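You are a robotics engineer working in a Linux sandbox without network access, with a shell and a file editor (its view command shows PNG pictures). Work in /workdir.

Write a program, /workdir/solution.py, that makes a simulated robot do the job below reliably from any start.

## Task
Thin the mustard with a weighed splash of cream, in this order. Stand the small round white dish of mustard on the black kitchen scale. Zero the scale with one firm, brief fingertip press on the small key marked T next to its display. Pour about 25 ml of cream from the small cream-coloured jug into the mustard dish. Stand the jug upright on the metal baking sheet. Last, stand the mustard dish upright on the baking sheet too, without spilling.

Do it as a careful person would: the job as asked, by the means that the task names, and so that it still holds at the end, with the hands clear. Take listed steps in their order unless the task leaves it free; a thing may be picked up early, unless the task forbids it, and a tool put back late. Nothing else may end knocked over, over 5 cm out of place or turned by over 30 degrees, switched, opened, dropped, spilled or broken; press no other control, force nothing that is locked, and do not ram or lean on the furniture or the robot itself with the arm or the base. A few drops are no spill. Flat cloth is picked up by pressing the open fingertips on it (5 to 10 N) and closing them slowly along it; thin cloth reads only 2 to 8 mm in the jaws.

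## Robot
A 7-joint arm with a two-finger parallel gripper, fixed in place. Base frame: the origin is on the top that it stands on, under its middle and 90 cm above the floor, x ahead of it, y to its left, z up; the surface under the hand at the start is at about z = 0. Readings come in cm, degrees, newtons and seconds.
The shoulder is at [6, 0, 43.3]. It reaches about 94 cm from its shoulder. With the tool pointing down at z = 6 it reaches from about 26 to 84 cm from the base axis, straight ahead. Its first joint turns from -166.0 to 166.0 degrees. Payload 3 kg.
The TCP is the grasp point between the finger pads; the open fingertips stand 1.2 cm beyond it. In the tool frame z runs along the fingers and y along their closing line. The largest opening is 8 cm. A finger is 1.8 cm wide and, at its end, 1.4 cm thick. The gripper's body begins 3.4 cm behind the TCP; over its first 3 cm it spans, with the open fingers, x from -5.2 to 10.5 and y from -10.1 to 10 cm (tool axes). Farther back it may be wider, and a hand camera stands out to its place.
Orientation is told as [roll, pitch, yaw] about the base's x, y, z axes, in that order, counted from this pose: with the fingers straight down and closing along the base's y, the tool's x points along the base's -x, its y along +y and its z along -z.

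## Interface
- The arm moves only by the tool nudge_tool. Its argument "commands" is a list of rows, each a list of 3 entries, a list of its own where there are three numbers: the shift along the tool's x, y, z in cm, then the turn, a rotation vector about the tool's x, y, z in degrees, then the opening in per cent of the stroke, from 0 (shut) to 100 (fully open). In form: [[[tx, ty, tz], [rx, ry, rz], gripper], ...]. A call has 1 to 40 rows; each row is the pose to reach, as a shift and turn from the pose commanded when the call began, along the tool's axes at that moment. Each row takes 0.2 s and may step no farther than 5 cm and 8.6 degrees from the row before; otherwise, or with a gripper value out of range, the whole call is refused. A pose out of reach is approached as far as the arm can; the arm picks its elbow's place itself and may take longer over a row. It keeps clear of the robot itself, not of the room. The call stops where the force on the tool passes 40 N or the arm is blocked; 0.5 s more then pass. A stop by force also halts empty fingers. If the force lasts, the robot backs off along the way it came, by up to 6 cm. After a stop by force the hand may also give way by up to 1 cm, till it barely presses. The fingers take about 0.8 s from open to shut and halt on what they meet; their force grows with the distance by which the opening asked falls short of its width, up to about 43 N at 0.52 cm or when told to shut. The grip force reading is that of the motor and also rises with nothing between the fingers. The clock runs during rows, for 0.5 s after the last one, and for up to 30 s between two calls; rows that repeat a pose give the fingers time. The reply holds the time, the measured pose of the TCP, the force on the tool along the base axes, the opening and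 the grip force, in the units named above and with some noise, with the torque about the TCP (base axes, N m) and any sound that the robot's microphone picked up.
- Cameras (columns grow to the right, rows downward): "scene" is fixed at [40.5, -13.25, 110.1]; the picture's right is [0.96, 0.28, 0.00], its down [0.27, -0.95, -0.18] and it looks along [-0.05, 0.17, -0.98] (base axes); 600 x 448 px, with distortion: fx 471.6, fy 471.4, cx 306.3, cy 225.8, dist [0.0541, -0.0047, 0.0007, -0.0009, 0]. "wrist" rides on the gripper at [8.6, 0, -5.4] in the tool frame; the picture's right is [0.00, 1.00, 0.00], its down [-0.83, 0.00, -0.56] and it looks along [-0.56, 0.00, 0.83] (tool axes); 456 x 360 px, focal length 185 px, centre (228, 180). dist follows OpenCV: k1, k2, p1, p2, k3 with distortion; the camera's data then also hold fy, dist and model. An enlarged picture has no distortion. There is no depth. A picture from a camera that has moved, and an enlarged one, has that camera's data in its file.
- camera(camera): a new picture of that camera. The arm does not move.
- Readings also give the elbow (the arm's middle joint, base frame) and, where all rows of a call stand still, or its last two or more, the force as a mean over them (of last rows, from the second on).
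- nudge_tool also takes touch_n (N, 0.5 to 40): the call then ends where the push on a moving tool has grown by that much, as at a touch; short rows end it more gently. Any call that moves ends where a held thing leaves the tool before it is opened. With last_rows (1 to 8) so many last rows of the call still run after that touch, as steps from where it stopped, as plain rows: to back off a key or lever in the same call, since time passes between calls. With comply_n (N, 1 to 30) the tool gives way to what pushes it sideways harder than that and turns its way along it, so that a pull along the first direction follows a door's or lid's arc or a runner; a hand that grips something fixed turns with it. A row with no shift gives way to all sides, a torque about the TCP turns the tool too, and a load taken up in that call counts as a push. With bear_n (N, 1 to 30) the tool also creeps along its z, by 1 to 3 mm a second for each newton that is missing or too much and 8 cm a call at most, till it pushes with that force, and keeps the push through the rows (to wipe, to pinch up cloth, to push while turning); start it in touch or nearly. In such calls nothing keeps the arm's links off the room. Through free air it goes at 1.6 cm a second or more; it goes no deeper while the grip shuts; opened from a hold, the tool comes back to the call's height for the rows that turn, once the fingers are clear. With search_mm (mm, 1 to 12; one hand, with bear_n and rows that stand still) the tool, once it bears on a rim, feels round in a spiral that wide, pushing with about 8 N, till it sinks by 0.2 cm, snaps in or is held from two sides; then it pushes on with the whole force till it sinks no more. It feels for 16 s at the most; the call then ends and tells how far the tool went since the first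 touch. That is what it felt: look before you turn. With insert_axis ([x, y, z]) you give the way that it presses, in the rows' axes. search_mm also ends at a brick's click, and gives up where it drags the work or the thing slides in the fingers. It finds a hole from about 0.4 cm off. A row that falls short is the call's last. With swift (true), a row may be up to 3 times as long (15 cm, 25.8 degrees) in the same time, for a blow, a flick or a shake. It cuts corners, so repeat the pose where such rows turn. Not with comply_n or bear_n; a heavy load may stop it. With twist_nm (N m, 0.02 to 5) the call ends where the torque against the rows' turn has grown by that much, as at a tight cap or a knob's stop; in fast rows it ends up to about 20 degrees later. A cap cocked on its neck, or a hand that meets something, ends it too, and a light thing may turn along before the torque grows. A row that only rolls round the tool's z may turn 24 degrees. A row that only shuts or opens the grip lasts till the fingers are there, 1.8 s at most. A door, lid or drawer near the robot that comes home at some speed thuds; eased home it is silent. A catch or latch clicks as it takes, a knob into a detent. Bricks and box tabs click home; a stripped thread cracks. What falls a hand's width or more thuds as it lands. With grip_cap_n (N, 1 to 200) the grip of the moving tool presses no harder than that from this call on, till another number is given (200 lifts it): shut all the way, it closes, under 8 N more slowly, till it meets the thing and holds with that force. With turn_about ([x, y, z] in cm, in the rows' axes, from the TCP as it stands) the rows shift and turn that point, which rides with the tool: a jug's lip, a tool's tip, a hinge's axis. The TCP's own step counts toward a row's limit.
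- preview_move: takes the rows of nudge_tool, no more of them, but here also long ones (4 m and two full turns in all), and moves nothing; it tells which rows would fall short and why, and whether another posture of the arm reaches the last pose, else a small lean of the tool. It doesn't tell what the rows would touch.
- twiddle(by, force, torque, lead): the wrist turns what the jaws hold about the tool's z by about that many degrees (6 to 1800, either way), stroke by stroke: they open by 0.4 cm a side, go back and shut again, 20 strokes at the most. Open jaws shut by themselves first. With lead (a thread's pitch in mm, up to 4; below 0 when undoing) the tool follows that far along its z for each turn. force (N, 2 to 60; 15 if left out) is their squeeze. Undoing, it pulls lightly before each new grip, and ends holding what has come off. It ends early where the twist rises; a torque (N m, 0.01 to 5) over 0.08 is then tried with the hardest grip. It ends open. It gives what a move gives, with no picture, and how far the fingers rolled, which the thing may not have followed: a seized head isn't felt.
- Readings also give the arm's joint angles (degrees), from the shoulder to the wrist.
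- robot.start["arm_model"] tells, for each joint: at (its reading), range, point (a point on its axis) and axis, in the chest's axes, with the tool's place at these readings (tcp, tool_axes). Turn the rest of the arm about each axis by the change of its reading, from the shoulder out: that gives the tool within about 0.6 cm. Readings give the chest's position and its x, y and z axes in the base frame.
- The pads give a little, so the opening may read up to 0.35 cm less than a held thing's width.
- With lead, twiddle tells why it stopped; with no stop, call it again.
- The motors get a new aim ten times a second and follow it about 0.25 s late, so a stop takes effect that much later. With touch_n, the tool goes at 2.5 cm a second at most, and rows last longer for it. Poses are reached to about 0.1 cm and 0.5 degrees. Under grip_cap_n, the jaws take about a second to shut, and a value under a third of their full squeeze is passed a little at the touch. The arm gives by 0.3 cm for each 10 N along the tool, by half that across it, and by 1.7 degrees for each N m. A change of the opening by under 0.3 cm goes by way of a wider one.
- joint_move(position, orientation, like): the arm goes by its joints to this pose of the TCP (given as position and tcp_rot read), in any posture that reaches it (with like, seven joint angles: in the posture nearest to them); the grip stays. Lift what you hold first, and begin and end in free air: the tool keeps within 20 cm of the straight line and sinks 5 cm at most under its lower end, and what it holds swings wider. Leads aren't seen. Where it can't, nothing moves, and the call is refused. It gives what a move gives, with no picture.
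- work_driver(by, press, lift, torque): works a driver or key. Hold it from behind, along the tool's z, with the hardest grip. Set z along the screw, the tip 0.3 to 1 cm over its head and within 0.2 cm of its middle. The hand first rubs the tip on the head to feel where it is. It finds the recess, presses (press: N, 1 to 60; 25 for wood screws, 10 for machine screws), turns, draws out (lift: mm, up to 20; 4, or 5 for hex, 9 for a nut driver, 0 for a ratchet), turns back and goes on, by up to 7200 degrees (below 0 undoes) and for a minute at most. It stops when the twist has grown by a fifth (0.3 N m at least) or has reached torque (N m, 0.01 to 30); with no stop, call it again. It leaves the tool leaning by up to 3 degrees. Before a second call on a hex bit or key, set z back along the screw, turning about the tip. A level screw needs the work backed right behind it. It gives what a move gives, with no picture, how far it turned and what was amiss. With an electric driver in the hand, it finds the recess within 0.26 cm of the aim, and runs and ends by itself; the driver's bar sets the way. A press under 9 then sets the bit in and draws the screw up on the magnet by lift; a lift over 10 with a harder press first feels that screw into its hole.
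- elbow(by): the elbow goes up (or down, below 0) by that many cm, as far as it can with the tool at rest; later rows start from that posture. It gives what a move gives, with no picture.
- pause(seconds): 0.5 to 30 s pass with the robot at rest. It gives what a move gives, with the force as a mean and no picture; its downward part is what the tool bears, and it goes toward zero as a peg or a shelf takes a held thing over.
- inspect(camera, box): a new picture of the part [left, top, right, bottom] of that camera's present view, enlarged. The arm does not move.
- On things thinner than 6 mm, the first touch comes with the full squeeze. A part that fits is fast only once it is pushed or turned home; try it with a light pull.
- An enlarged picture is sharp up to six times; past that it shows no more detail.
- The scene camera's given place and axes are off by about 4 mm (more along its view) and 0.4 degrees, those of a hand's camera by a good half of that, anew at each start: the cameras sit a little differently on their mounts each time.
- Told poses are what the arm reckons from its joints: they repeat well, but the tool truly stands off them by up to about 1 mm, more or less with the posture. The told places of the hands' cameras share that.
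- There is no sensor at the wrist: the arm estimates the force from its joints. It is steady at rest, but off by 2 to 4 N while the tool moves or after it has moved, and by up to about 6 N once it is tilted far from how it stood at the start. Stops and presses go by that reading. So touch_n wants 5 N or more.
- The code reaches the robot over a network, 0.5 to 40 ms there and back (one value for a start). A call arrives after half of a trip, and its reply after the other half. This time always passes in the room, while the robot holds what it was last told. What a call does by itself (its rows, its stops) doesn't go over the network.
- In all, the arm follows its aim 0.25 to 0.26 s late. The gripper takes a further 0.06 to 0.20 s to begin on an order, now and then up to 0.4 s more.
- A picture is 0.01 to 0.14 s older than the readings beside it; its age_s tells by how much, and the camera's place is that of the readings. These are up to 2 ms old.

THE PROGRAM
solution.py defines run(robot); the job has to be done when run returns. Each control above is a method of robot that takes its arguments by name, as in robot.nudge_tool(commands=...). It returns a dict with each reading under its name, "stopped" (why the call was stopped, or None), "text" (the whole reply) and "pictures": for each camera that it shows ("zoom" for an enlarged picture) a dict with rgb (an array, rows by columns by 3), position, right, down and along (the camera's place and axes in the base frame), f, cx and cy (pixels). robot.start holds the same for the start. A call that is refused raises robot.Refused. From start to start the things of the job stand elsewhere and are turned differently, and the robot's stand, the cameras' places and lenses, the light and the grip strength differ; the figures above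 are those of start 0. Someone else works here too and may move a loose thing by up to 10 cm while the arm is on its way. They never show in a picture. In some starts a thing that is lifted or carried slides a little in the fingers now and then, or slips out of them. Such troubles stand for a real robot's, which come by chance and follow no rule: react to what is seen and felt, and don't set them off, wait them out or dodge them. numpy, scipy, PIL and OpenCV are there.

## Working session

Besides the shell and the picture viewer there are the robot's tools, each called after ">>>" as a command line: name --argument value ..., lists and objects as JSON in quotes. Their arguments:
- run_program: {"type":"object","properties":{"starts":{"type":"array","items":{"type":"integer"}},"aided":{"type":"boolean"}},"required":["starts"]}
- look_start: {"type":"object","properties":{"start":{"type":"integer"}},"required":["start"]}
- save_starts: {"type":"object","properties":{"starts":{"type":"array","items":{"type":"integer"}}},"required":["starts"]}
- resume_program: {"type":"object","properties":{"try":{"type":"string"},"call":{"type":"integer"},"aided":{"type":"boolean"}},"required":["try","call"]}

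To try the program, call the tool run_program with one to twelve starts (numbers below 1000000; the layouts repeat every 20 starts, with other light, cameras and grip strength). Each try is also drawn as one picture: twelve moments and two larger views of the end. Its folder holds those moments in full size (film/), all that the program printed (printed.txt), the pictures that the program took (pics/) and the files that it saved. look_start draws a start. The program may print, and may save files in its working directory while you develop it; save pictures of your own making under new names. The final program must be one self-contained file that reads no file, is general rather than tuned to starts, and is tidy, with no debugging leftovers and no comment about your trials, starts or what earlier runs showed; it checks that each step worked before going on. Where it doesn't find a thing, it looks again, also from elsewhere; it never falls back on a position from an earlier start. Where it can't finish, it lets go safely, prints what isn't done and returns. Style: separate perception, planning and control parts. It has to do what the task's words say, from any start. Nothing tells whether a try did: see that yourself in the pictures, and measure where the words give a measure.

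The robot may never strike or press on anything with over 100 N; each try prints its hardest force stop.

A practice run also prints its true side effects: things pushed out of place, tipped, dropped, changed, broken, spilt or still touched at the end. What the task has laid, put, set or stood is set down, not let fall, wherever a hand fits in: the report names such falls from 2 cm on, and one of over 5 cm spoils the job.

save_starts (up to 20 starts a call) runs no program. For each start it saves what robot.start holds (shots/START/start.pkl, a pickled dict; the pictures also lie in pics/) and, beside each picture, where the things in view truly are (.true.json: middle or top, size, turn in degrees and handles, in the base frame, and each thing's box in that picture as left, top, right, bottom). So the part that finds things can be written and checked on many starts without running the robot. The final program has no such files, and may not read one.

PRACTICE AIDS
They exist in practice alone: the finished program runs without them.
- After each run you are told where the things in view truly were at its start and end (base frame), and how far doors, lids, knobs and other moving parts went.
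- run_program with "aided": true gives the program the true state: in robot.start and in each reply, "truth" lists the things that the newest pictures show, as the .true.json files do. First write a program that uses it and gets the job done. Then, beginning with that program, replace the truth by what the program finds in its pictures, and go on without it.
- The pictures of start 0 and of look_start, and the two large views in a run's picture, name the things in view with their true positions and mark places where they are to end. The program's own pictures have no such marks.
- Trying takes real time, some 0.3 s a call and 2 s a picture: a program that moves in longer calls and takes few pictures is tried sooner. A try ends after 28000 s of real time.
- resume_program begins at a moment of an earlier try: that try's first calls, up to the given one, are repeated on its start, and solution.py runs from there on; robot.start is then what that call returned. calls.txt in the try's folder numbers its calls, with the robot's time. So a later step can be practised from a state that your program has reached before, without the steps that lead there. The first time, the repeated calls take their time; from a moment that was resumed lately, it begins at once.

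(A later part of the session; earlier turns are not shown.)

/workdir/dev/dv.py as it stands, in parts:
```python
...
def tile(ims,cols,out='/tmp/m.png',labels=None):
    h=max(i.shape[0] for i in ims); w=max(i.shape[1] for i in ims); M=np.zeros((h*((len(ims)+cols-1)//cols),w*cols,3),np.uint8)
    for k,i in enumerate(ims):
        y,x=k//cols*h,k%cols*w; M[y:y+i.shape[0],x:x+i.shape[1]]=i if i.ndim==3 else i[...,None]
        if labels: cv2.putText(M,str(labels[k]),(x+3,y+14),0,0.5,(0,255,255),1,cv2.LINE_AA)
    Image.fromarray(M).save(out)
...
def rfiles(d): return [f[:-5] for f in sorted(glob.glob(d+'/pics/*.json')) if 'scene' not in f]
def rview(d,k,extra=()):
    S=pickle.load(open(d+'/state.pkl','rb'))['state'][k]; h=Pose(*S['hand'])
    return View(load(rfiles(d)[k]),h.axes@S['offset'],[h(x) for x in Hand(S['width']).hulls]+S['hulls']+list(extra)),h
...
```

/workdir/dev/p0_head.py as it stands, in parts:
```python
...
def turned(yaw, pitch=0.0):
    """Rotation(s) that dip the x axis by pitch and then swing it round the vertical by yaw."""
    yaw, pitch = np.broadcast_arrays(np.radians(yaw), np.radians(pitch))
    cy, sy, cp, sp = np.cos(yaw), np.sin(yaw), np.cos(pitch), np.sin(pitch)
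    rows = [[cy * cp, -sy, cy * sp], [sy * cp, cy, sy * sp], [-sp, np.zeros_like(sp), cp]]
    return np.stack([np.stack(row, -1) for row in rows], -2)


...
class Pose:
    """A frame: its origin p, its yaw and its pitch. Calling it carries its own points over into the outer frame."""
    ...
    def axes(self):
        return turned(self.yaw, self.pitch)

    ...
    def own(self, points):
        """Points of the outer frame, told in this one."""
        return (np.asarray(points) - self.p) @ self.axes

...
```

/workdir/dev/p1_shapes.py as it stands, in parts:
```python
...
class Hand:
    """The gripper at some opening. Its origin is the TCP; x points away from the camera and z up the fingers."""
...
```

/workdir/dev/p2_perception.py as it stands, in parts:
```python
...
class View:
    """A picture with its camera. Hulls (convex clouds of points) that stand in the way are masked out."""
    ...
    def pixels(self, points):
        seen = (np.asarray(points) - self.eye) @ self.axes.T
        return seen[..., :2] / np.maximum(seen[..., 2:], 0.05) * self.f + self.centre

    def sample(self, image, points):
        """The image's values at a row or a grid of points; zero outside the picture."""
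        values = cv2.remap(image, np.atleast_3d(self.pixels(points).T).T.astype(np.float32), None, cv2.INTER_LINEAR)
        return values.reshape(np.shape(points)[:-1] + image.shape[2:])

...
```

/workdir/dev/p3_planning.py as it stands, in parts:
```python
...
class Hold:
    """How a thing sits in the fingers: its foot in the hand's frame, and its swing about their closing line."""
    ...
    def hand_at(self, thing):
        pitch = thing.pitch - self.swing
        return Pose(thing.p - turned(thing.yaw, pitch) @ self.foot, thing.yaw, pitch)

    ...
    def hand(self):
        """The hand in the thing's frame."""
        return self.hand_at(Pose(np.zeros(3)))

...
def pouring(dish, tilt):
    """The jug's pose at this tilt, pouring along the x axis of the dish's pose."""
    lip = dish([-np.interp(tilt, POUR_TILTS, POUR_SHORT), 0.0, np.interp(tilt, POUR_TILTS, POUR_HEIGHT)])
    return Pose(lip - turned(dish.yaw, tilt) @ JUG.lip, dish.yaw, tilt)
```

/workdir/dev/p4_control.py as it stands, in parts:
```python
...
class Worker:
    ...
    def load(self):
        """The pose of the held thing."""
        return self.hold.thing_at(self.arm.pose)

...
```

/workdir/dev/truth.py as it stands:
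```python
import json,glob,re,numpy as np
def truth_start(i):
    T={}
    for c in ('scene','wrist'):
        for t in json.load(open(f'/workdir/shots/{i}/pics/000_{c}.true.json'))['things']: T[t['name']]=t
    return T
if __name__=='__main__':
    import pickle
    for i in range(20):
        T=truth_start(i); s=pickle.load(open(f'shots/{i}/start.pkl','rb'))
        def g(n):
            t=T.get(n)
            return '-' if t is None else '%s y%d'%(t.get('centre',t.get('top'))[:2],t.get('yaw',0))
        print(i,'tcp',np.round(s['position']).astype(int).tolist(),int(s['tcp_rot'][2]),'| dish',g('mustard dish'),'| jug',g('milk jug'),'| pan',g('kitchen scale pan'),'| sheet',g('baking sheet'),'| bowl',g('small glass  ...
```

```bash
cd /workdir/dev; cat debug.py; cat build.sh; cat ed.py; cat dv.py; cat lg; cat exp_margin.py; ls /workdir/runs /workdir/runs/011
```

```text
# ---- development logging (not part of the final program)
import functools, time as _time, pickle as _pickle
_LOG = None
def _log(*a):
    global _LOG
    if _LOG is None: _LOG = open("log.txt", "w")
    print(*a, file=_LOG, flush=True)
def _s(x):
    if isinstance(x, Pose): return "P(%s y%.0f p%.0f)" % (np.round(x.p, 1).tolist(), x.yaw, x.pitch)
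    if isinstance(x, Match): return "M(%s s%.2f sh%.2f)" % (_s(x.pose), x.score, x.share)
    if isinstance(x, Hold): return "H(%s sw%.1f L%.2f)" % (np.round(x.foot, 2).tolist(), x.swing, x.looseness)
    if isinstance(x, View): return "view"
    if hasattr(x, "name"): return x.name
    if isinstance(x, np.ndarray): return str(np.round(x, 2).tolist()) if x.size < 5 else "array%s" % (x.shape,)
    if isinstance(x, (list, tuple)): return "[" + " ".join(map(_s, x)) + "]" if len(x) < 6 else "[%d.. %s]" % (len(x), _s(x[-1]))
    if isinstance(x, float): return "%.2f" % x
    return type(x).__name__ if isinstance(x, (Scene, Worker, Arm, dict)) else str(x)
def _wrap(f, before=False):
    @functools.wraps(f)
    def g(*a, **k):
        if before: _log(">>", f.__name__, *map(_s, a[1:]))
        try: r = f(*a, **k)
        except (Trouble, DeadEnd) as e:
            if not getattr(e, "told", 0): _log("!! TROUBLE", f.__name__, e); print("trouble:", f.__name__, str(e)[:100])
            e.told = 1; raise
        except Exception as e:
            if not getattr(e, "told", 0): _log("!! ERROR", f.__name__, repr(e)); print("error:", f.__name__, repr(e)[:200])
            e.told = 1; raise
        if not before: _log("     ", f.__name__, *map(_s, a), "->", _s(r))
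        return r
    return g
for _n in "locate close_match still_there held_pose read_display camera_offset plan_grasp plan_place plan_route".split(): globals()[_n] = _wrap(globals()[_n])
for _c, _ns in ((Worker, "survey observe confirm pick carry set_down release stand_on free_hand weigh"), (Job, "dish_to_scale zero_scale pour_cream meter jug_to_sheet dish_to_sheet")):
    for _n in _ns.split(): setattr(_c, _n, _wrap(getattr(_c, _n), True))
_take = Arm.take
def _take2(self, r):
    _take(self, r)
    _log("%6.1f" % r["time"], _s(self.pose), "w%.2f" % self.width, "q", np.round(self.joints).astype(int).tolist(), "F", np.round(r["contact_force"]).astype(int).tolist(), (r.get("stopped") or "")[:70], r.get("heard", ""))
Arm.take = _take2
_view_of = Camera.view_of; _N = [0]; _STATE = []
def _view_of2(self, picture, hulls=()):
    v = _view_of(self, picture, hulls); _log("   pic", _N[0]); _N[0] += 1
    _STATE.append(dict(hand=(self.arm.pose.p, self.arm.pose.yaw, self.arm.pose.pitch), width=self.arm.width, offset=self.offset, hulls=list(hulls)))
    return v
Camera.view_of = _view_of2
_ch = Worker.check_hold
def _ch2(self):
    h = self.hold; _ch(self)
    if self.hold is not h: _log("   HOLD", _s(self.hold))
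Worker.check_hold = _ch2
_nc = Scene.note_cover; _MAPS = []
def _nc2(self, *a):
    _nc(self, *a); _MAPS.append((self.bare.copy(), self.clutter.copy(), height_map(self.hulls()).astype(np.float16)))
Scene.note_cover = _nc2
_run = run
def run(robot):
    t = _time.process_time()
    try: _run(robot)
    finally:
        _pickle.dump(dict(state=_STATE, maps=_MAPS), open("state.pkl", "wb")); _log("cpu %.0f" % (_time.process_time() - t))
#!/bin/bash
cd /workdir; cat dev/p0_head.py dev/p1_shapes.py dev/p2_perception.py dev/p3_planning.py dev/p4_control.py > solution.py
[ "$1" = final ] || cat dev/debug.py >> solution.py
python3 -c "import ast;ast.parse(open('/workdir/solution.py').read())" && wc -l solution.py
def edit(path,*pairs):
    path='/workdir/dev/'+path; s=open(path).read()
    for a,b in pairs:
        assert s.count(a)==1,(path,a,s.count(a)); s=s.replace(a,b)
    open(path,'w').write(s)
def between(path,a,b,new):
    path='/workdir/dev/'+path; s=open(path).read(); i=s.index(a); j=s.index(b,i) if b else len(s)
    open(path,'w').write(s[:i]+new+s[j:])
import sys,json,glob,re,time,numpy as np,cv2
from PIL import Image
sys.path.insert(0,'/workdir/dev')
from vis import load
from truth import truth_start
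for f in sorted(glob.glob('/workdir/dev/p[0-9]_*.py')): exec(compile(open(f).read(),f,'exec'))
def true_poses(i):
    T=truth_start(i%20); o={}
    d=T['mustard dish']; o['dish']=Pose(np.array(d['centre'])*FLAT,0.)
    j=T['milk jug']; o['jug']=Pose(np.array(j['centre'])*FLAT-1.87*heading(j['yaw']),j['yaw']-180.)
    s=T['kitchen scale pan']; o['scale']=Pose(np.array(s.get('top',s.get('centre')))*FLAT-1.8*heading(s['yaw']+90.),s['yaw']+90.)
    s=T['baking sheet']; o['sheet']=Pose(np.array(s.get('top',s.get('centre')))*FLAT,float(s['yaw']))
    return o
def draw(im,v,pairs,s,col=(0,255,0)):
    for a,b in (v.pixels(pairs)+0.5)*s-0.5:
        m=(a+b)/2; a=m+(a-m)*0.6; b=m+(b-m)*0.6
        if np.abs(m).max()<1e4: cv2.line(im,tuple(np.round(a*16).astype(int).tolist()),tuple(np.round(b*16).astype(int).tolist()),col,1,cv2.LINE_AA,4)
def show(v,items,s=2,crop=True,size=None,mask=False,pad=15):
    rgb=v.rgb*(0.6+0.4*v.clear[...,None]) if mask else v.rgb
    if crop:
        P=np.vstack([v.pixels(pose(sh.outline(pose.own(v.eye)))).reshape(-1,2) for sh,pose in items]); lo=np.maximum(P.min(0)-pad,0); hi=np.minimum(P.max(0)+pad,v.rgb.shape[1::-1])
        if size: s=size/max(hi-lo)
    im=cv2.resize(np.clip(rgb,0,255).astype(np.uint8),None,fx=s,fy=s,interpolation=cv2.INTER_CUBIC)
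    for sh,pose in items: draw(im,v,pose(sh.outline(pose.own(v.eye))),s)
    if crop: lo=(lo*s).astype(int); hi=(hi*s).astype(int); im=im[lo[1]:hi[1],lo[0]:hi[0]]
    return im
def tile(ims,cols,out='/tmp/m.png',labels=None):
    h=max(i.shape[0] for i in ims); w=max(i.shape[1] for i in ims); M=np.zeros((h*((len(ims)+cols-1)//cols),w*cols,3),np.uint8)
    for k,i in enumerate(ims):
        y,x=k//cols*h,k%cols*w; M[y:y+i.shape[0],x:x+i.shape[1]]=i if i.ndim==3 else i[...,None]
        if labels: cv2.putText(M,str(labels[k]),(x+3,y+14),0,0.5,(0,255,255),1,cv2.LINE_AA)
    Image.fromarray(M).save(out)
def corrected(pic,e):
    p=dict(pic); A=np.array([pic['right'],pic['down'],pic['along']]); p['position']=pic['position']+np.array(e[:3])@A
    B=Rotation.from_rotvec(e[3:6],degrees=True).as_matrix().T@A; p['right'],p['down'],p['along']=B; return p
def tool_of(pic):
    "tool origin and axes (columns) from a wrist picture's camera"
    r,d,a=pic['right'],pic['down'],pic['along']; s,c=np.sin(np.radians(34.25)),np.cos(np.radians(34.25))
    x=-c*d-s*a; z=-s*d+c*a; R=np.stack([x,r,z],1); return pic['position']-R@np.array([8.57,0,-5.46]),R
def tool_pose(pic):
    p,R=tool_of(pic); x=-R[:,0]; y=R[:,1]; yaw=np.degrees(np.arctan2(-y[0],y[1])); return Pose(p,yaw,np.degrees(np.arctan2(-x[2],x@heading(yaw))))
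def wview(f,off,w,extra=()):
    pic=load(f); t=tool_pose(pic); return View(pic,t.axes@off,[t(h) for h in Hand(w).hulls]+list(extra)),t
RUNS={int(d.split('start')[1]):d for d in glob.glob('/workdir/runs/008_start*')}
def run_events(d):
    "for each wrist picture of a logged run: (file, last log line before it)"
    calls={int(l.split()[0]):float(l.split()[1]) for l in open(d+'/calls.txt') if l[0].isdigit()}
    lines=[l for l in open(d+'/log.txt')]; out=[]; 
    cams=[(n,t) for n,t in calls.items() if [l for l in open(d+'/calls.txt') if l.startswith('%d '%n)][0].split()[3] in('camera','inspect')]
    fs=sorted(glob.glob(d+'/pics/*.json')); fs=[f for f in fs if '/000_' not in f]
    assert len(fs)==len(cams),(len(fs),len(cams))
    for f,(n,t) in zip(fs,cams):
        l=[l for l in lines if float(l[:5])<=t+0.06][-1]; out.append((f[:-5],l))
    return out
import pickle
def rfiles(d): return [f[:-5] for f in sorted(glob.glob(d+'/pics/*.json')) if 'scene' not in f]
def rview(d,k,extra=()):
    S=pickle.load(open(d+'/state.pkl','rb'))['state'][k]; h=Pose(*S['hand'])
    return View(load(rfiles(d)[k]),h.axes@S['offset'],[h(x) for x in Hand(S['width']).hulls]+S['hulls']+list(extra)),h
def rlog(d,pat):
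    "(picture number, line) for log lines matching pat"
    k=None; out=[]
    for l in open(d+'/log.txt'):
        if l.startswith('   pic'): k=int(l.split()[1])
        elif re.search(pat,l): out.append((k,l.rstrip()))
    return out
def poses_in(l): return [Pose(np.array(eval(a)),float(b),float(c)) for a,b,c in re.findall(r'P\((\[[^\]]*\]) y(\S+) p([^)]+)\)',l)]
#!/bin/bash
# lg RUN FROM [N]
cut -c1-165 /workdir/runs/$1/log.txt | grep -v -e camera_offset -e '^   pic' -e plan_route -e 'locate' -e held_pose | sed -n "/$2/,\$p" | head -${3:-60}


def run(robot):
    job = Job(robot); job.survey(); arm = job.arm
    def tilt():
        r = robot.camera(camera="scene")
        t = [t for t in r["truth"] if "jug" in t["name"]]
        if not t:
            t = [t for t in robot.camera(camera="wrist")["truth"] if "jug" in t["name"]]
        return t[0]["tilt"] if t else -1
    job.observe(JUG)
    for x, z, lean in [(-5.95, 7.85, 8), (-5.95, 7.6, 8), (-6.2, 7.9, 8), (-5.7, 8.0, 8), (-5.7, 7.75, 8), (-6.2, 7.6, 8), (-5.95, 8.1, 0), (-5.95, 7.85, 0), (-5.95, 8.25, 8), (-5.95, 8.1, 8)]:
        PINCHES[JUG] = Pinch(((x, 0.0, z),), (float(lean),), 50.0, (0.5, 2.6), 0.75)
        hold, pose = plan_grasp(job.scene, JUG)
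        arm.travel(hovering(hold.hand_at(pose)), 50.0)
        pose = job.confirm(JUG, pose); job.scene.poses[JUG] = pose
        hand = hold.hand_at(pose)
        arm.glide([hovering(hand)], GENTLE); arm.glide([hand], GENTLE, touch_n=9.0)
        out = []
        for cap in (25, 23, 19, 15, 13, 11, 9):
            arm.grip = 0.0
            arm.take(robot.nudge_tool(commands=[[[0.0] * 3, [0.0] * 3, 0.0]] * 8, grip_cap_n=cap))
            arm.glide([hand.shifted(1.0 * UP)], GENTLE)
            out.append((cap, round(arm.reply["grip_force"], 1), tilt()))
            w = arm.width
            arm.glide([hand], CREEP)
            arm.set_grip(35.0)
            if out[-1][-1] >= 6: break
        print(x, z, lean, "w", w, out)
        arm.set_grip(50.0)
        arm.rise()
/workdir/runs:
002_start0
003_start0
004_start16
005_start16
006_start16
007_start1
007_start3
007_start5
007_start7
008_start0
008_start10
008_start11
008_start12
008_start13
008_start14
008_start15
008_start2
008_start4
008_start6
008_start8
008_start9
009_start26
009_start36
010_start40
010_start42
010_start43
010_start44
010_start46
010_start47
010_start49
010_start50
010_start52
010_start53
010_start54
010_start57
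011_start41
011_start45
011_start48
011_start50
011_start51
011_start55
011_start58
011_start59
012_start49
013_start49
014_start49ls: cannot access '/workdir/runs/011': No such file or directory
```

```bash
cd /workdir; cat /tmp/t6.py; cat /tmp/t8.py; ls runs/011/*50*; 
```

```text
exec(open('/workdir/dev/dv.py').read())
for d in sorted(glob.glob('runs/009_*')+glob.glob('runs/01[01]_*')):
    L=open(d+'/log.txt').read().split('\n'); t=0; shape=None; t0=0; out=[]; last=''
    for i,l in enumerate(L):
        m=re.match(r' *([\d.]+) P\(',l)
        if m:
            t=float(m.group(1)); last=l
        if l.startswith('>> pick'): shape=DISH if 'dish' in l else JUG; fresh=True
        if l.startswith('>> carry') and fresh: t0=t; fresh=False; out.append('| %s'%shape.name[-4:].strip())
        if 'held_pose' in l:
            sc=float(re.search(r' s([-\d.]+) sh',l).group(1))
            if sc<0.5: out.append('low%.2f'%sc)
        if 'HOLD' in l:
            m=re.search(r'H\((\[.*\]) sw(\S+) ',l); h=Hold(shape,np.array(eval(m.group(1))),float(m.group(2)))
            out.append('%.0fs(%.1f,%.1f sw%.0f)'%(t-t0,h.hand.p[0],h.hand.p[2],h.swing))
        if 'TROUBLE' in l and ('slipped' in l or 'left the tool' in l): out.append('%.0fs OUT'%(t-t0))
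    print(d[5:],' '.join(out))
exec(open('/workdir/dev/dv.py').read())
import pickle
from multiprocessing import Pool
OFF=pickle.load(open('/workdir/dev/off.pkl','rb'))
PIV=np.array(eval(sys.argv[1])) if len(sys.argv)>1 else np.array([0.2,0,0.4])
def one(i):
    d=RUNS[i]; prev=None; out={'jug':[],'dish':[]}
    for f,l in run_events(d):
        m=re.search(r'inhand \[([^\]]*)\] tilt (\d+)',l); tag=l[6:l.index('[')].strip(); w=float(re.search(r' w (\S+)',l)[1])
        if not m or 'wrist' not in f or w<0.3 or tag[:7] in('pour 63','pour 64','pour 65','pour 66'): continue
        v,t=wview(f,OFF[i],w); tr=np.array(m[1].split(),float); n='jug' if w>1 else 'dish'; sh=JUG if w>1 else DISH
        if tag=='shut': prev=(np.array([-tr[0]+1.87,0,-8.45]) if w>1 else np.array([0,4*np.sign(tr[1]),-2.9]),0.)
        st=Pose(t(prev[0]),t.yaw,t.pitch+prev[1]); t0=time.time()
        M=gripped_pose(v,sh,st) if tag=='shut' else held_pose(v,sh,st,t(PIV)); prev=(t.own(M.pose.p),M.pose.pitch-t.pitch)
        c=t.own(M.pose(np.array([-1.87,0,5.] if w>1 else [0,0,1.55])))*[-1,1,-1]; e=np.linalg.norm(c-tr); de=abs(M.pose.pitch)-float(m[2])
        out[n].append('%.1f/%+.0f/%.2f'%(e,de,M.score))
    return i,'J',' '.join(out['jug']),'  D',' '.join(out['dish'])
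with Pool(2) as P:
    for r in P.map(one,[i for i in sorted(RUNS) if i not in (6,9)]): print(*r)ls: cannot access 'runs/011/*50*': No such file or directory
```

```bash
cd /workdir; python3 /tmp/t6.py; dev/lg 011_start50 '>> pour_cream' 120
```

```text
009_start26 | dish | jug 16s(-5.7,8.0 sw2) | jug 5s(-5.7,8.0 sw2) | jug 8s(-5.6,8.0 sw-0) | jug 21s(-5.6,8.0 sw-0) | jug 8s(-5.6,8.0 sw1) | jug 18s(-5.6,8.0 sw-0) | jug 8s(-5.7,8.0 sw-2) | jug 19s(-5.7,8.0 sw-0) | jug 2s OUT | jug 10s(-5.7,8.0 sw-0) 16s(-5.7,8.0 sw-1) | jug
009_start36 | dish | jug 8s(-5.7,8.1 sw4) | dish
010_start40 | dish | jug 18s(-6.5,8.1 sw4) 20s(-5.9,8.0 sw1) 86s(-5.7,8.1 sw-2) | dish
010_start42 | dish | dish | jug 2s(-6.4,8.2 sw2) 8s(-6.1,8.1 sw1) | dish
010_start43 | dish | jug | dish
010_start44 | dish | jug 2s(-5.5,8.0 sw6) 16s(-6.7,8.0 sw12) 23s(-5.8,8.1 sw7) 28s(-5.4,8.0 sw5) 90s(-5.8,8.2 sw6) | dish
010_start46 | dish | jug 7s(-5.7,8.1 sw4) | dish
010_start47 | dish | jug | dish
010_start49 | dish | jug | dish
010_start50 | dish | jug 2s OUT | jug 8s(-5.6,7.9 sw29) 17s(-5.6,8.0 sw31)
010_start52 | dish | jug | dish
010_start53 | dish | jug 8s(-5.5,8.1 sw5) | dish
010_start54 | dish | jug | dish | dish
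010_start57 | dish | jug 16s(-5.8,8.1 sw10) | dish 2s OUT | dish 2s OUT | dish
011_start41 | dish | jug low0.48 19s(-5.8,8.1 sw2) 89s(-5.7,8.1 sw-1) | dish
011_start45 | dish 10s(0.1,2.8 sw0) | jug 6s(-6.1,8.1 sw12) 10s(-6.6,8.1 sw14) 16s(-5.6,8.2 sw9) 26s(-5.8,8.2 sw14) 30s(-6.0,8.2 sw18) | jug 14s(-6.4,8.1 sw12) 20s(-5.3,8.0 sw7) 67s(-5.6,8.2 sw6) | dish 2s OUT | dish 12s(-0.0,3.2 sw1)
011_start48 | dish | jug | dish
011_start50 | dish | jug 2s(-5.6,8.0 sw7) 5s(-5.4,8.0 sw31) | jug 5s(-5.7,7.9 sw36) | jug 8s(-6.0,8.1 sw10) 74s(-5.4,8.2 sw39) 79s(-5.3,8.2 sw47) 83s(-5.6,8.3 sw50) 85s(-5.6,8.2 sw55) 87s(-5.4,8.1 sw65) 89s(-5.4,7.9 sw67) 92s(-5.4,7.9 sw70) 95s(-5.1,8.2 sw67) 101s(-5.3,7.9 sw70) | jug low0.27 low0.19 low0.20 low0.19 low0.24 low0.18 low0.23 low0.30 low0.29 low0.29 low0.30 low0.26
011_start51 | dish | jug 13s(-6.0,8.1 sw12) | dish
011_start55 | dish | jug 6s(-5.5,8.0 sw7) | dish
011_start58 | dish 2s OUT | dish | jug 2s(-5.5,8.0 sw6) 21s(-5.9,8.0 sw9) | dish 2s OUT | dish 4s(0.1,3.6 sw0) 8s(-0.2,5.0 sw1) low0.44 10s(0.0,5.0 sw-3) low0.46 17s(0.1,4.2 sw-0) low0.38 20s OUT
011_start59 | dish | jug | dish
>> pour_cream
>> pick jug
>> observe jug
  79.8 P([15.3, 32.8, 28.7] y74 p34) w8.00 q [24, -2, 50, 142, 2, 73, -1] F [-1, 1, -1]  
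  82.0 P([15.2, 32.8, 28.6] y74 p34) w8.00 q [66, -2, 9, 142, 0, 73, 0] F [0, 0, -1]  
      plan_grasp Scene jug -> [H([4.76, 0.0, -8.85] sw8.0 L0.00) P([14.3, 29.3, 0.0] y-43 p0)]
  92.0 P([9.8, 33.4, 13.6] y-43 p-8) w4.01 q [137, 19, -40, 161, 32, 13, 108] F [0, -1, -1]  
>> confirm jug P([14.3, 29.3, 0.0] y-43 p0)
      close_match view jug P([14.3, 29.3, 0.0] y-43 p0) -> M(P([14.3, 29.3, 0.0] y-42 p0) s0.73 sh0.94)
  93.7 P([10.0, 33.4, 13.5] y-43 p-8) w4.01 q [136, 19, -40, 161, 32, 13, 108] F [0, -2, -1]  
  96.7 P([9.9, 33.3, 8.1] y-42 p-8) w4.01 q [119, 30, -19, 155, 50, 6, 93] F [0, 0, 0]  
  97.9 P([9.9, 33.3, 8.1] y-42 p-8) w1.25 q [119, 30, -19, 155, 50, 6, 94] F [0, 0, 0]  
>> carry P([42.9, 11.7, 1.8] y58 p0) 1.00
 100.0 P([10.0, 33.3, 12.5] y-42 p-8) w1.25 q [134, 21, -36, 160, 39, 12, 102] F [0, -1, -5]  
   HOLD H([4.58, -0.02, -8.6] sw6.7 L0.55)
 103.2 P([24.8, 31.9, 12.4] y-17 p-7) w1.25 q [95, 21, -24, 158, 32, 3, 58] F [0, -2, -4]  
   HOLD H([0.52, 0.0, -9.64] sw31.0 L1.77)
!! TROUBLE carry the jug has slid in the fingers
>> free_hand
      plan_place Scene H([0.52, 0.0, -9.64] sw31.0 L1.77) P([26.4, 31.4, 2.9] y-17 p24) array(60, 3) -> P([34.0, 36.0, 0.0] y-2 p0)
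>> carry P([34.0, 36.0, 0.0] y-2 p0)
 107.5 P([21.2, 33.0, 10.6] y-17 p-31) w1.25 q [143, 46, -47, 155, 34, 8, 85] F [0, -2, -4]  
 110.7 P([28.6, 36.1, 10.6] y-3 p-31) w1.25 q [122, 45, -42, 151, 25, -7, 68] F [1, -1, -3]  
>> set_down P([34.0, 36.0, 0.0] y-2 p0)
 112.4 P([28.6, 36.2, 9.1] y-2 p-31) w1.25 q [120, 47, -39, 149, 25, -8, 68] F [1, -2, -1]  
 114.8 P([28.6, 36.2, 8.3] y-2 p-31) w1.25 q [118, 48, -37, 149, 25, -10, 68] F [0, -2, -3] stopped in row 7: the force on the tool changed by as much as was aske 
>> release
 116.6 P([28.6, 36.2, 8.3] y-2 p-31) w3.95 q [118, 48, -37, 149, 25, -11, 68] F [1, -1, -1]  
 118.2 P([28.6, 36.2, 13.5] y-2 p-31) w3.95 q [128, 41, -48, 153, 26, -4, 65] F [1, -2, 1]  
>> survey
 122.0 P([36.4, 21.2, 43.1] y35 p27) w7.94 q [144, 32, -117, 130, 20, 94, -23] F [0, 1, 0]  
 126.1 P([36.4, 21.2, 43.2] y35 p28) w7.94 q [34, -13, 1, 130, 0, 90, 0] F [0, 1, -1]  
 134.9 P([39.6, -15.7, 43.1] y-25 p28) w7.94 q [4, -14, -27, 130, -4, 90, 5] F [0, 0, 1]  
>> pour_cream
>> pick jug
>> observe jug
 144.3 P([33.9, 35.6, 29.2] y51 p26) w7.94 q [40, 10, 12, 126, -2, 70, 2] F [-1, 0, -1]  
      plan_grasp Scene jug -> [H([4.76, 0.0, -8.85] sw8.0 L0.00) P([33.9, 36.0, 0.0] y-2 p0)]
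 150.2 P([27.9, 36.1, 13.5] y-1 p-8) w3.95 q [70, 20, -13, 151, -27, 6, 86] F [0, -1, 0]  
>> confirm jug P([33.9, 36.0, 0.0] y-2 p0)
      close_match view jug P([33.9, 36.0, 0.0] y-2 p0) -> M(P([34.0, 36.0, 0.0] y-2 p0) s0.74 sh0.93)
 151.7 P([28.1, 36.3, 13.5] y-2 p-8) w3.95 q [69, 20, -12, 150, -27, 7, 86] F [0, -1, 0]  
 154.7 P([28.1, 36.2, 8.1] y-2 p-8) w3.95 q [71, 31, -14, 147, -26, -1, 88] F [0, -2, 1]  
 155.9 P([28.1, 36.2, 8.1] y-2 p-8) w1.25 q [71, 31, -14, 147, -26, -1, 88] F [1, -2, 1]  
>> carry P([42.9, 11.7, 1.8] y58 p0) 1.00
 157.9 P([28.0, 36.2, 12.5] y-2 p-8) w1.25 q [69, 22, -12, 150, -26, 5, 86] F [2, -2, -3]  
 161.3 P([38.8, 23.0, 12.5] y28 p-8) w1.25 q [35, 22, -9, 154, -45, -4, 44] F [0, -1, -4]  
   HOLD H([-0.14, 0.02, -9.76] sw36.5 L2.19)
!! TROUBLE carry the jug has slid in the fingers
>> free_hand
      plan_place Scene H([-0.14, 0.02, -9.76] sw36.5 L2.19) P([39.9, 23.6, 2.8] y28 p29) array(60, 3) -> P([50.0, 34.0, 0.0] y28 p0)
>> carry P([50.0, 34.0, 0.0] y28 p0)
 168.1 P([34.9, 21.1, 12.9] y28 p-37) w1.25 q [-62, 63, 61, 163, -155, 53, 100] F [0, -3, -3]  
 170.7 P([40.9, 27.2, 13.0] y28 p-37) w1.25 q [-50, 68, 64, 150, -146, 54, 96] F [-2, -3, -4]  
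 172.9 P([45.0, 31.3, 12.8] y28 p-36) w1.25 q [-42, 72, 65, 141, -141, 53, 93] F [0, -3, -2]  
>> set_down P([50.0, 34.0, 0.0] y28 p0)
 175.2 P([45.0, 31.4, 9.1] y28 p-37) w1.25 q [-39, 75, 60, 138, -146, 54, 95] F [0, -2, -2]  
 178.0 P([45.0, 31.3, 8.0] y28 p-37) w1.25 q [-39, 76, 59, 137, -148, 54, 96] F [1, -2, 0] stopped in row 8: the force on the tool changed by as much as was aske 
>> release
 179.9 P([45.0, 31.3, 8.0] y28 p-36) w3.95 q [-39, 76, 59, 137, -148, 54, 95] F [1, -1, 1]  
 181.5 P([45.0, 31.3, 13.4] y28 p-37) w3.95 q [-43, 71, 66, 141, -140, 54, 93] F [-1, -2, 1]  
>> survey
 184.4 P([45.0, 31.3, 30.1] y28 p-36) w3.95 q [-57, 61, 92, 148, -112, 54, 81] F [1, -2, 1]  
 188.5 P([36.3, 21.3, 43.2] y35 p28) w3.95 q [34, -13, 1, 130, 0, 90, 0] F [-1, 0, -2]  
 189.4 P([36.4, 21.2, 43.1] y35 p28) w7.94 q [34, -13, 1, 130, 0, 90, 0] F [-1, 0, -2]  
 198.8 P([39.4, -15.6, 43.0] y-25 p28) w7.94 q [3, -14, -26, 131, -4, 90, 5] F [1, 0, -2]  
>> pour_cream
>> pick jug
>> observe jug
 209.5 P([48.6, 32.8, 29.5] y38 p23) w7.94 q [36, 21, 2, 109, 0, 74, 0] F [-1, 0, -1]  
      plan_grasp Scene jug -> [H([4.76, 0.0, -8.85] sw8.0 L0.00) P([49.9, 33.8, 0.0] y27 p0)]
 215.0 P([44.6, 31.1, 13.4] y27 p-8) w3.95 q [41, 26, -2, 141, -4, 6, 16] F [0, 0, 1]  
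>> confirm jug P([49.9, 33.8, 0.0] y27 p0)
      close_match view jug P([49.9, 33.8, 0.0] y27 p0) -> M(P([49.9, 33.9, 0.0] y27 p0) s0.68 sh0.92)
 216.7 P([44.6, 31.1, 13.6] y27 p-8) w3.95 q [41, 26, -2, 141, -4, 6, 16] F [0, -1, 0]  
 219.8 P([44.7, 31.2, 8.1] y27 p-8) w3.95 q [43, 35, -4, 137, -5, 0, 17] F [0, 0, 1]  
 220.9 P([44.7, 31.2, 8.1] y27 p-8) w1.25 q [43, 35, -4, 137, -4, 0, 17] F [0, 0, 1]  
>> carry P([42.9, 11.7, 1.8] y58 p0) 1.00
 222.9 P([44.7, 31.2, 12.5] y27 p-8) w1.25 q [41, 27, -3, 140, -5, 5, 16] F [0, -2, -3]  
 226.3 P([42.5, 17.9, 12.5] y49 p-8) w1.25 q [13, 22, 7, 155, -18, -4, -12] F [0, 0, -4]  
 229.2 P([39.8, 6.6, 12.6] y58 p-8) w1.25 q [-11, 19, 10, 163, -32, -7, -28] F [0, -1, -3]  
   HOLD H([4.5, -0.0, -9.01] sw9.9 L0.15)
>> confirm mustard dish P([56.8, 11.3, 1.8] y0 p0)
      close_match view mustard dish P([56.8, 11.3, 1.8] y0 p0) -> M(P([56.9, 11.7, 1.8] y0 p0) s0.75 sh1.00)
 232.6 P([46.8, -4.4, 12.5] y58 p-10) w1.25 q [-49, 26, 29, 152, -36, 4, -44] F [0, -2, -3]  
 236.9 P([49.5, -0.1, 15.8] y58 p20) w1.25 q [-20, 21, 22, 139, -39, 41, -23] F [-1, 1, -5]  
 240.1 P([51.4, 2.9, 16.4] y58 p36) w1.25 q [-9, 28, 21, 125, -40, 63, -16] F [-1, -2, -3]  
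 242.4 P([52.7, 5.1, 16.3] y58 p46) w1.25 q [-2, 35, 20, 115, -40, 77, -14] F [0, 1, -4]  
>> meter P([56.9, 11.7, 1.8] y58 p0)
 244.4 P([52.7, 5.1, 16.3] y58 p46) w1.25 q [-2, 35, 20, 115, -40, 77, -14] F [0, 1, -4]  
      read_display view P([52.9, 11.9, 0.0] y0 p0) -> 0
 246.1 P([52.9, 5.4, 16.2] y58 p48) w1.25 q [-1, 37, 20, 113, -40, 80, -14] F [0, 0, -4]  
 247.4 P([52.9, 5.4, 16.2] y58 p48) w1.25 q [-1, 37, 20, 113, -40, 80, -14] F [0, 0, -4]  
      read_display view P([52.9, 11.9, 0.0] y0 p0) -> 0
 248.9 P([53.2, 5.7, 16.3] y58 p50) w1.25 q [0, 38, 20, 110, -40, 82, -14] F [-2, 1, -4]  
 250.2 P([53.2, 5.7, 16.3] y58 p50) w1.25 q [0, 38, 20, 110, -40, 82, -14] F [-2, 1, -4]  
      read_display view P([52.9, 11.9, 0.0] y0 p0) -> 0
 251.9 P([53.4, 6.0, 16.2] y58 p52) w1.25 q [1, 40, 19, 109, -40, 85, -14] F [-1, 1, -4]  
 253.3 P([53.3, 6.0, 16.2] y58 p52) w1.25 q [1, 40, 19, 109, -40, 85, -14] F [-1, 1, -4]  
      read_display view P([52.9, 11.9, 0.0] y0 p0) -> 0
 254.8 P([53.4, 6.2, 16.4] y58 p54) w1.25 q [2, 41, 19, 107, -40, 87, -14] F [-1, 0, -5]  
 256.1 P([53.4, 6.2, 16.4] y58 p54) w1.25 q [2, 41, 19, 107, -40, 87, -14] F [-1, 0, -5]  
      read_display view P([52.9, 11.9, 0.0] y0 p0) -> 4
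 257.5 P([53.4, 6.2, 16.4] y58 p54) w1.25 q [2, 41, 19, 107, -40, 87, -14] F [-1, 0, -5]  
      read_display view P([52.9, 11.9, 0.0] y0 p0) -> 6
 259.0 P([53.4, 6.2, 16.4] y58 p54) w1.25 q [2, 41, 19, 107, -40, 87, -14] F [0, 0, -5]  
      read_display view P([52.9, 11.9, 0.0] y0 p0) -> 7
 260.5 P([53.4, 6.2, 16.4] y58 p54) w1.25 q [2, 41, 19, 107, -40, 87, -14] F [0, 0, -5]  
      read_display view P([52.9, 11.9, 0.0] y0 p0) -> 7
 262.1 P([53.6, 6.5, 16.6] y58 p56) w1.25 q [4, 42, 18, 105, -40, 90, -14] F [-1, 1, -5]  
 263.5 P([53.6, 6.5, 16.6] y58 p56) w1.25 q [4, 42, 18, 105, -40, 90, -14] F [-1, 1, -5]  
      read_display view P([52.9, 11.9, 0.0] y0 p0) -> 14
 264.9 P([53.6, 6.5, 16.6] y58 p56) w1.25 q [4, 42, 18, 105, -40, 90, -14] F [0, 1, -4]  
      read_display view P([52.9, 11.9, 0.0] y0 p0) -> 17
 266.4 P([53.6, 6.5, 16.6] y58 p56) w1.25 q [4, 42, 18, 105, -40, 90, -14] F [0, 1, -4]  
      read_display view P([52.9, 11.9, 0.0] y0 p0) -> 18
 267.9 P([53.6, 6.5, 16.6] y58 p56) w1.25 q [4, 42, 18, 105, -40, 90, -14] F [0, 1, -4]  
      read_display view P([52.9, 11.9, 0.0] y0 p0) -> 18
 268.9 P([53.7, 6.7, 16.7] y58 p57) w1.25 q [4, 42, 18, 104, -40, 91, -14] F [0, 2, -3]  
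 270.3 P([53.7, 6.6, 16.7] y58 p57) w1.25 q [4, 43, 18, 104, -40, 91, -14] F [-1, 2, -3]  
```

```bash
cd /workdir; cat > /tmp/t11.py <<'E'
exec(open('/workdir/dev/dv.py').read())
v0,h0=rview('runs/011_start59',0)
pic0=load(rfiles('runs/011_start59')[0])
def synth(hand,hulls):
    R=hand.axes@h0.axes.T
    pic=dict(pic0); pic['position']=hand(h0.own(pic0['position']))
    for k in('right','down','along'): pic[k]=R@pic0[k]
    return View(pic,0.0,[hand(x) for x in Hand(1.25).hulls]+hulls)
scale=Pose(np.zeros(3),0.); dishp=scale(SCALE.floor+[2,0,0])
y, x = np.meshgrid((48.5 - np.arange(98)) * 0.0585, (19.5 - np.arange(40)) * 0.0585)
window = scale(SCALE.display.middle + np.dstack([x, y, 0 * x]))[4:-4,8:-8]
piv=np.array([0.2,0,0.4])
for side in (58,-58,68,-68):
  for swing in (0,8,15,22,30,38,45,52):
    foot=piv+turned(0,swing)@(-np.array([-5.95,0,8.1])-piv)
    hold=Hold(JUG,foot,float(swing)); out=[]
    for tilt in (46,56,62,68):
        th=pouring(Pose(dishp,float(side)),tilt); hand=hold.hand_at(th)
        v=synth(hand,[th(h) for h in JUG.hulls])
        d=cv2.distanceTransform((v.clear>0.5).astype(np.uint8),cv2.DIST_L2,3)
        px=v.pixels(window); ray=window.mean((0,1))-v.eye
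        out.append('%4.0f px @%s d%.0f el%.0f'%(v.sample(d,window).min(),np.round(px.mean((0,1))).astype(int),np.linalg.norm(ray),np.degrees(np.arcsin(-ray[2]/np.linalg.norm(ray)))))
    print(side,swing,' | '.join(out))
E
python3 /tmp/t11.py; cat /tmp/t10.py
```

```text
58 0    8 px @[313 266] d27 el64 |   10 px @[315 267] d27 el67 |    9 px @[317 271] d27 el67 |    4 px @[316 278] d27 el67
58 8   18 px @[310 248] d27 el62 |   19 px @[312 249] d27 el66 |   18 px @[313 252] d27 el67 |   13 px @[312 259] d27 el67
58 15   20 px @[309 233] d27 el61 |   20 px @[311 234] d27 el65 |   20 px @[312 237] d26 el66 |   17 px @[310 243] d27 el67
58 22   20 px @[308 218] d27 el59 |   20 px @[310 219] d26 el64 |   20 px @[311 223] d26 el65 |   18 px @[309 228] d27 el67
58 30   20 px @[308 202] d27 el56 |   21 px @[310 203] d26 el62 |   21 px @[311 207] d26 el64 |   18 px @[309 212] d27 el66
58 38   21 px @[309 186] d26 el54 |   22 px @[311 188] d26 el60 |   21 px @[312 192] d26 el62 |   18 px @[309 196] d26 el65
58 45   22 px @[311 173] d26 el51 |   23 px @[313 174] d25 el58 |   22 px @[313 178] d25 el60 |   19 px @[310 182] d26 el63
58 52   23 px @[314 158] d25 el49 |   23 px @[316 160] d25 el56 |   22 px @[316 164] d25 el58 |   19 px @[313 168] d25 el62
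-58 0    7 px @[143 266] d27 el64 |    9 px @[141 267] d27 el67 |    8 px @[139 271] d27 el67 |    4 px @[140 278] d27 el66
-58 8   18 px @[146 248] d27 el62 |   19 px @[144 249] d27 el66 |   17 px @[142 253] d27 el67 |   13 px @[144 259] d27 el67
-58 15   19 px @[147 233] d27 el60 |   20 px @[145 234] d27 el65 |   20 px @[144 238] d27 el66 |   17 px @[146 243] d27 el67
-58 22   20 px @[148 219] d27 el59 |   21 px @[146 220] d26 el64 |   20 px @[145 223] d26 el65 |   18 px @[147 228] d27 el67
-58 30   20 px @[147 203] d27 el56 |   21 px @[146 204] d26 el62 |   20 px @[145 207] d26 el64 |   18 px @[147 212] d27 el66
-58 38   20 px @[146 187] d26 el54 |   21 px @[144 188] d26 el60 |   21 px @[144 192] d26 el62 |   18 px @[147 196] d26 el65
-58 45   21 px @[144 173] d26 el51 |   22 px @[142 174] d25 el58 |   22 px @[142 178] d25 el60 |   19 px @[145 182] d26 el63
-58 52   22 px @[142 159] d25 el49 |   23 px @[140 160] d25 el55 |   22 px @[140 164] d25 el58 |   19 px @[143 168] d25 el62
68 0    5 px @[323 283] d28 el61 |    8 px @[326 285] d27 el64 |    8 px @[329 289] d27 el65 |    4 px @[329 297] d27 el65
68 8   11 px @[319 263] d28 el59 |   13 px @[322 265] d27 el63 |   13 px @[324 270] d27 el64 |   10 px @[324 276] d28 el65
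68 15   20 px @[316 247] d28 el57 |   21 px @[319 249] d27 el62 |   19 px @[321 254] d27 el64 |   15 px @[320 259] d28 el65
68 22   27 px @[315 232] d28 el55 |   28 px @[318 234] d27 el60 |   28 px @[319 239] d27 el62 |   24 px @[318 244] d27 el64
68 30   27 px @[314 215] d28 el53 |   29 px @[317 218] d27 el58 |   29 px @[318 222] d27 el61 |   27 px @[317 227] d27 el63
68 38   27 px @[314 199] d27 el50 |   29 px @[317 202] d27 el56 |   29 px @[318 206] d26 el59 |   26 px @[316 211] d27 el62
68 45   28 px @[315 185] d27 el48 |   30 px @[318 188] d26 el54 |   30 px @[319 193] d26 el57 |   27 px @[317 197] d27 el60
68 52   29 px @[317 171] d26 el46 |   30 px @[320 174] d26 el52 |   30 px @[321 179] d26 el55 |   27 px @[318 183] d26 el58
-68 0    4 px @[133 283] d28 el61 |    7 px @[130 285] d27 el64 |    7 px @[127 290] d27 el65 |    3 px @[127 297] d28 el65
-68 8   11 px @[137 264] d28 el59 |   12 px @[134 265] d27 el63 |   12 px @[132 270] d27 el64 |    9 px @[132 276] d28 el65
-68 15   20 px @[140 248] d28 el57 |   20 px @[136 250] d27 el62 |   19 px @[135 254] d27 el63 |   15 px @[136 260] d28 el65
-68 22   26 px @[141 232] d28 el55 |   28 px @[138 235] d27 el60 |   28 px @[137 239] d27 el62 |   24 px @[138 244] d28 el64
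-68 30   27 px @[142 216] d28 el53 |   28 px @[139 218] d27 el58 |   29 px @[138 222] d27 el61 |   26 px @[139 227] d27 el63
-68 38   27 px @[142 199] d27 el50 |   28 px @[139 202] d27 el56 |   29 px @[138 206] d26 el59 |   26 px @[140 211] d27 el61
-68 45   27 px @[141 185] d27 el48 |   29 px @[138 188] d26 el54 |   29 px @[137 193] d26 el57 |   27 px @[139 197] d27 el60
-68 52   28 px @[138 171] d26 el46 |   30 px @[135 175] d26 el52 |   29 px @[135 179] d26 el55 |   27 px @[138 183] d26 el58
exec(open('/workdir/dev/dv.py').read())
ims=[];lab=[]
for d,j in (('runs/011_start50',1),('runs/011_start50',-6),('runs/011_start45',-1),('runs/011_start48',-1),('runs/011_start51',-1),('runs/010_start53',-1)):
    M=pickle.load(open(d+'/state.pkl','rb'))['maps']; b,c,h=M[j]
    im=np.zeros(b.shape+(3,),np.uint8)+40; im[b]=(200,150,60); im[h>0]=(80,120,255); im[c]=(255,0,0)
    im=cv2.resize(im.transpose(1,0,2)[15:,35:],None,fx=4,fy=4,interpolation=cv2.INTER_NEAREST); ims.append(im); lab.append(d[-2:]+' %d'%j)
tile(ims,3,labels=lab)
```

```bash
cd /workdir; cat > /tmp/t12.py <<'E'
exec(open('/workdir/dev/dv.py').read())
ims=[];lab=[]
G=np.dstack(np.meshgrid(np.arange(-15.,101,.25),np.arange(-55.,76,.25),0.))
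for d in ('runs/011_start50','runs/011_start48','runs/011_start51'):
    M=pickle.load(open(d+'/state.pkl','rb'))['maps']; b,c,h=M[1]
    im=np.zeros(b.shape+(3,),np.uint8)+40; im[b]=(200,150,60); im[h>0]=(80,120,255); im[c]=(255,0,0)
    im=cv2.resize(im[25:156,15:],None,fx=4,fy=4,interpolation=cv2.INTER_NEAREST)[::-1]
    for k in (1,2):
        v,hh=rview(d,k); ims.append(np.clip(v.sample(v.rgb,G),0,255).astype(np.uint8)[::-1]); lab.append(d[-2:]+' pic%d'%k)
    ims.append(im); lab.append('map')
tile(ims,3,labels=lab)
E
python3 /tmp/t12.py
```

```text
(no output)
```

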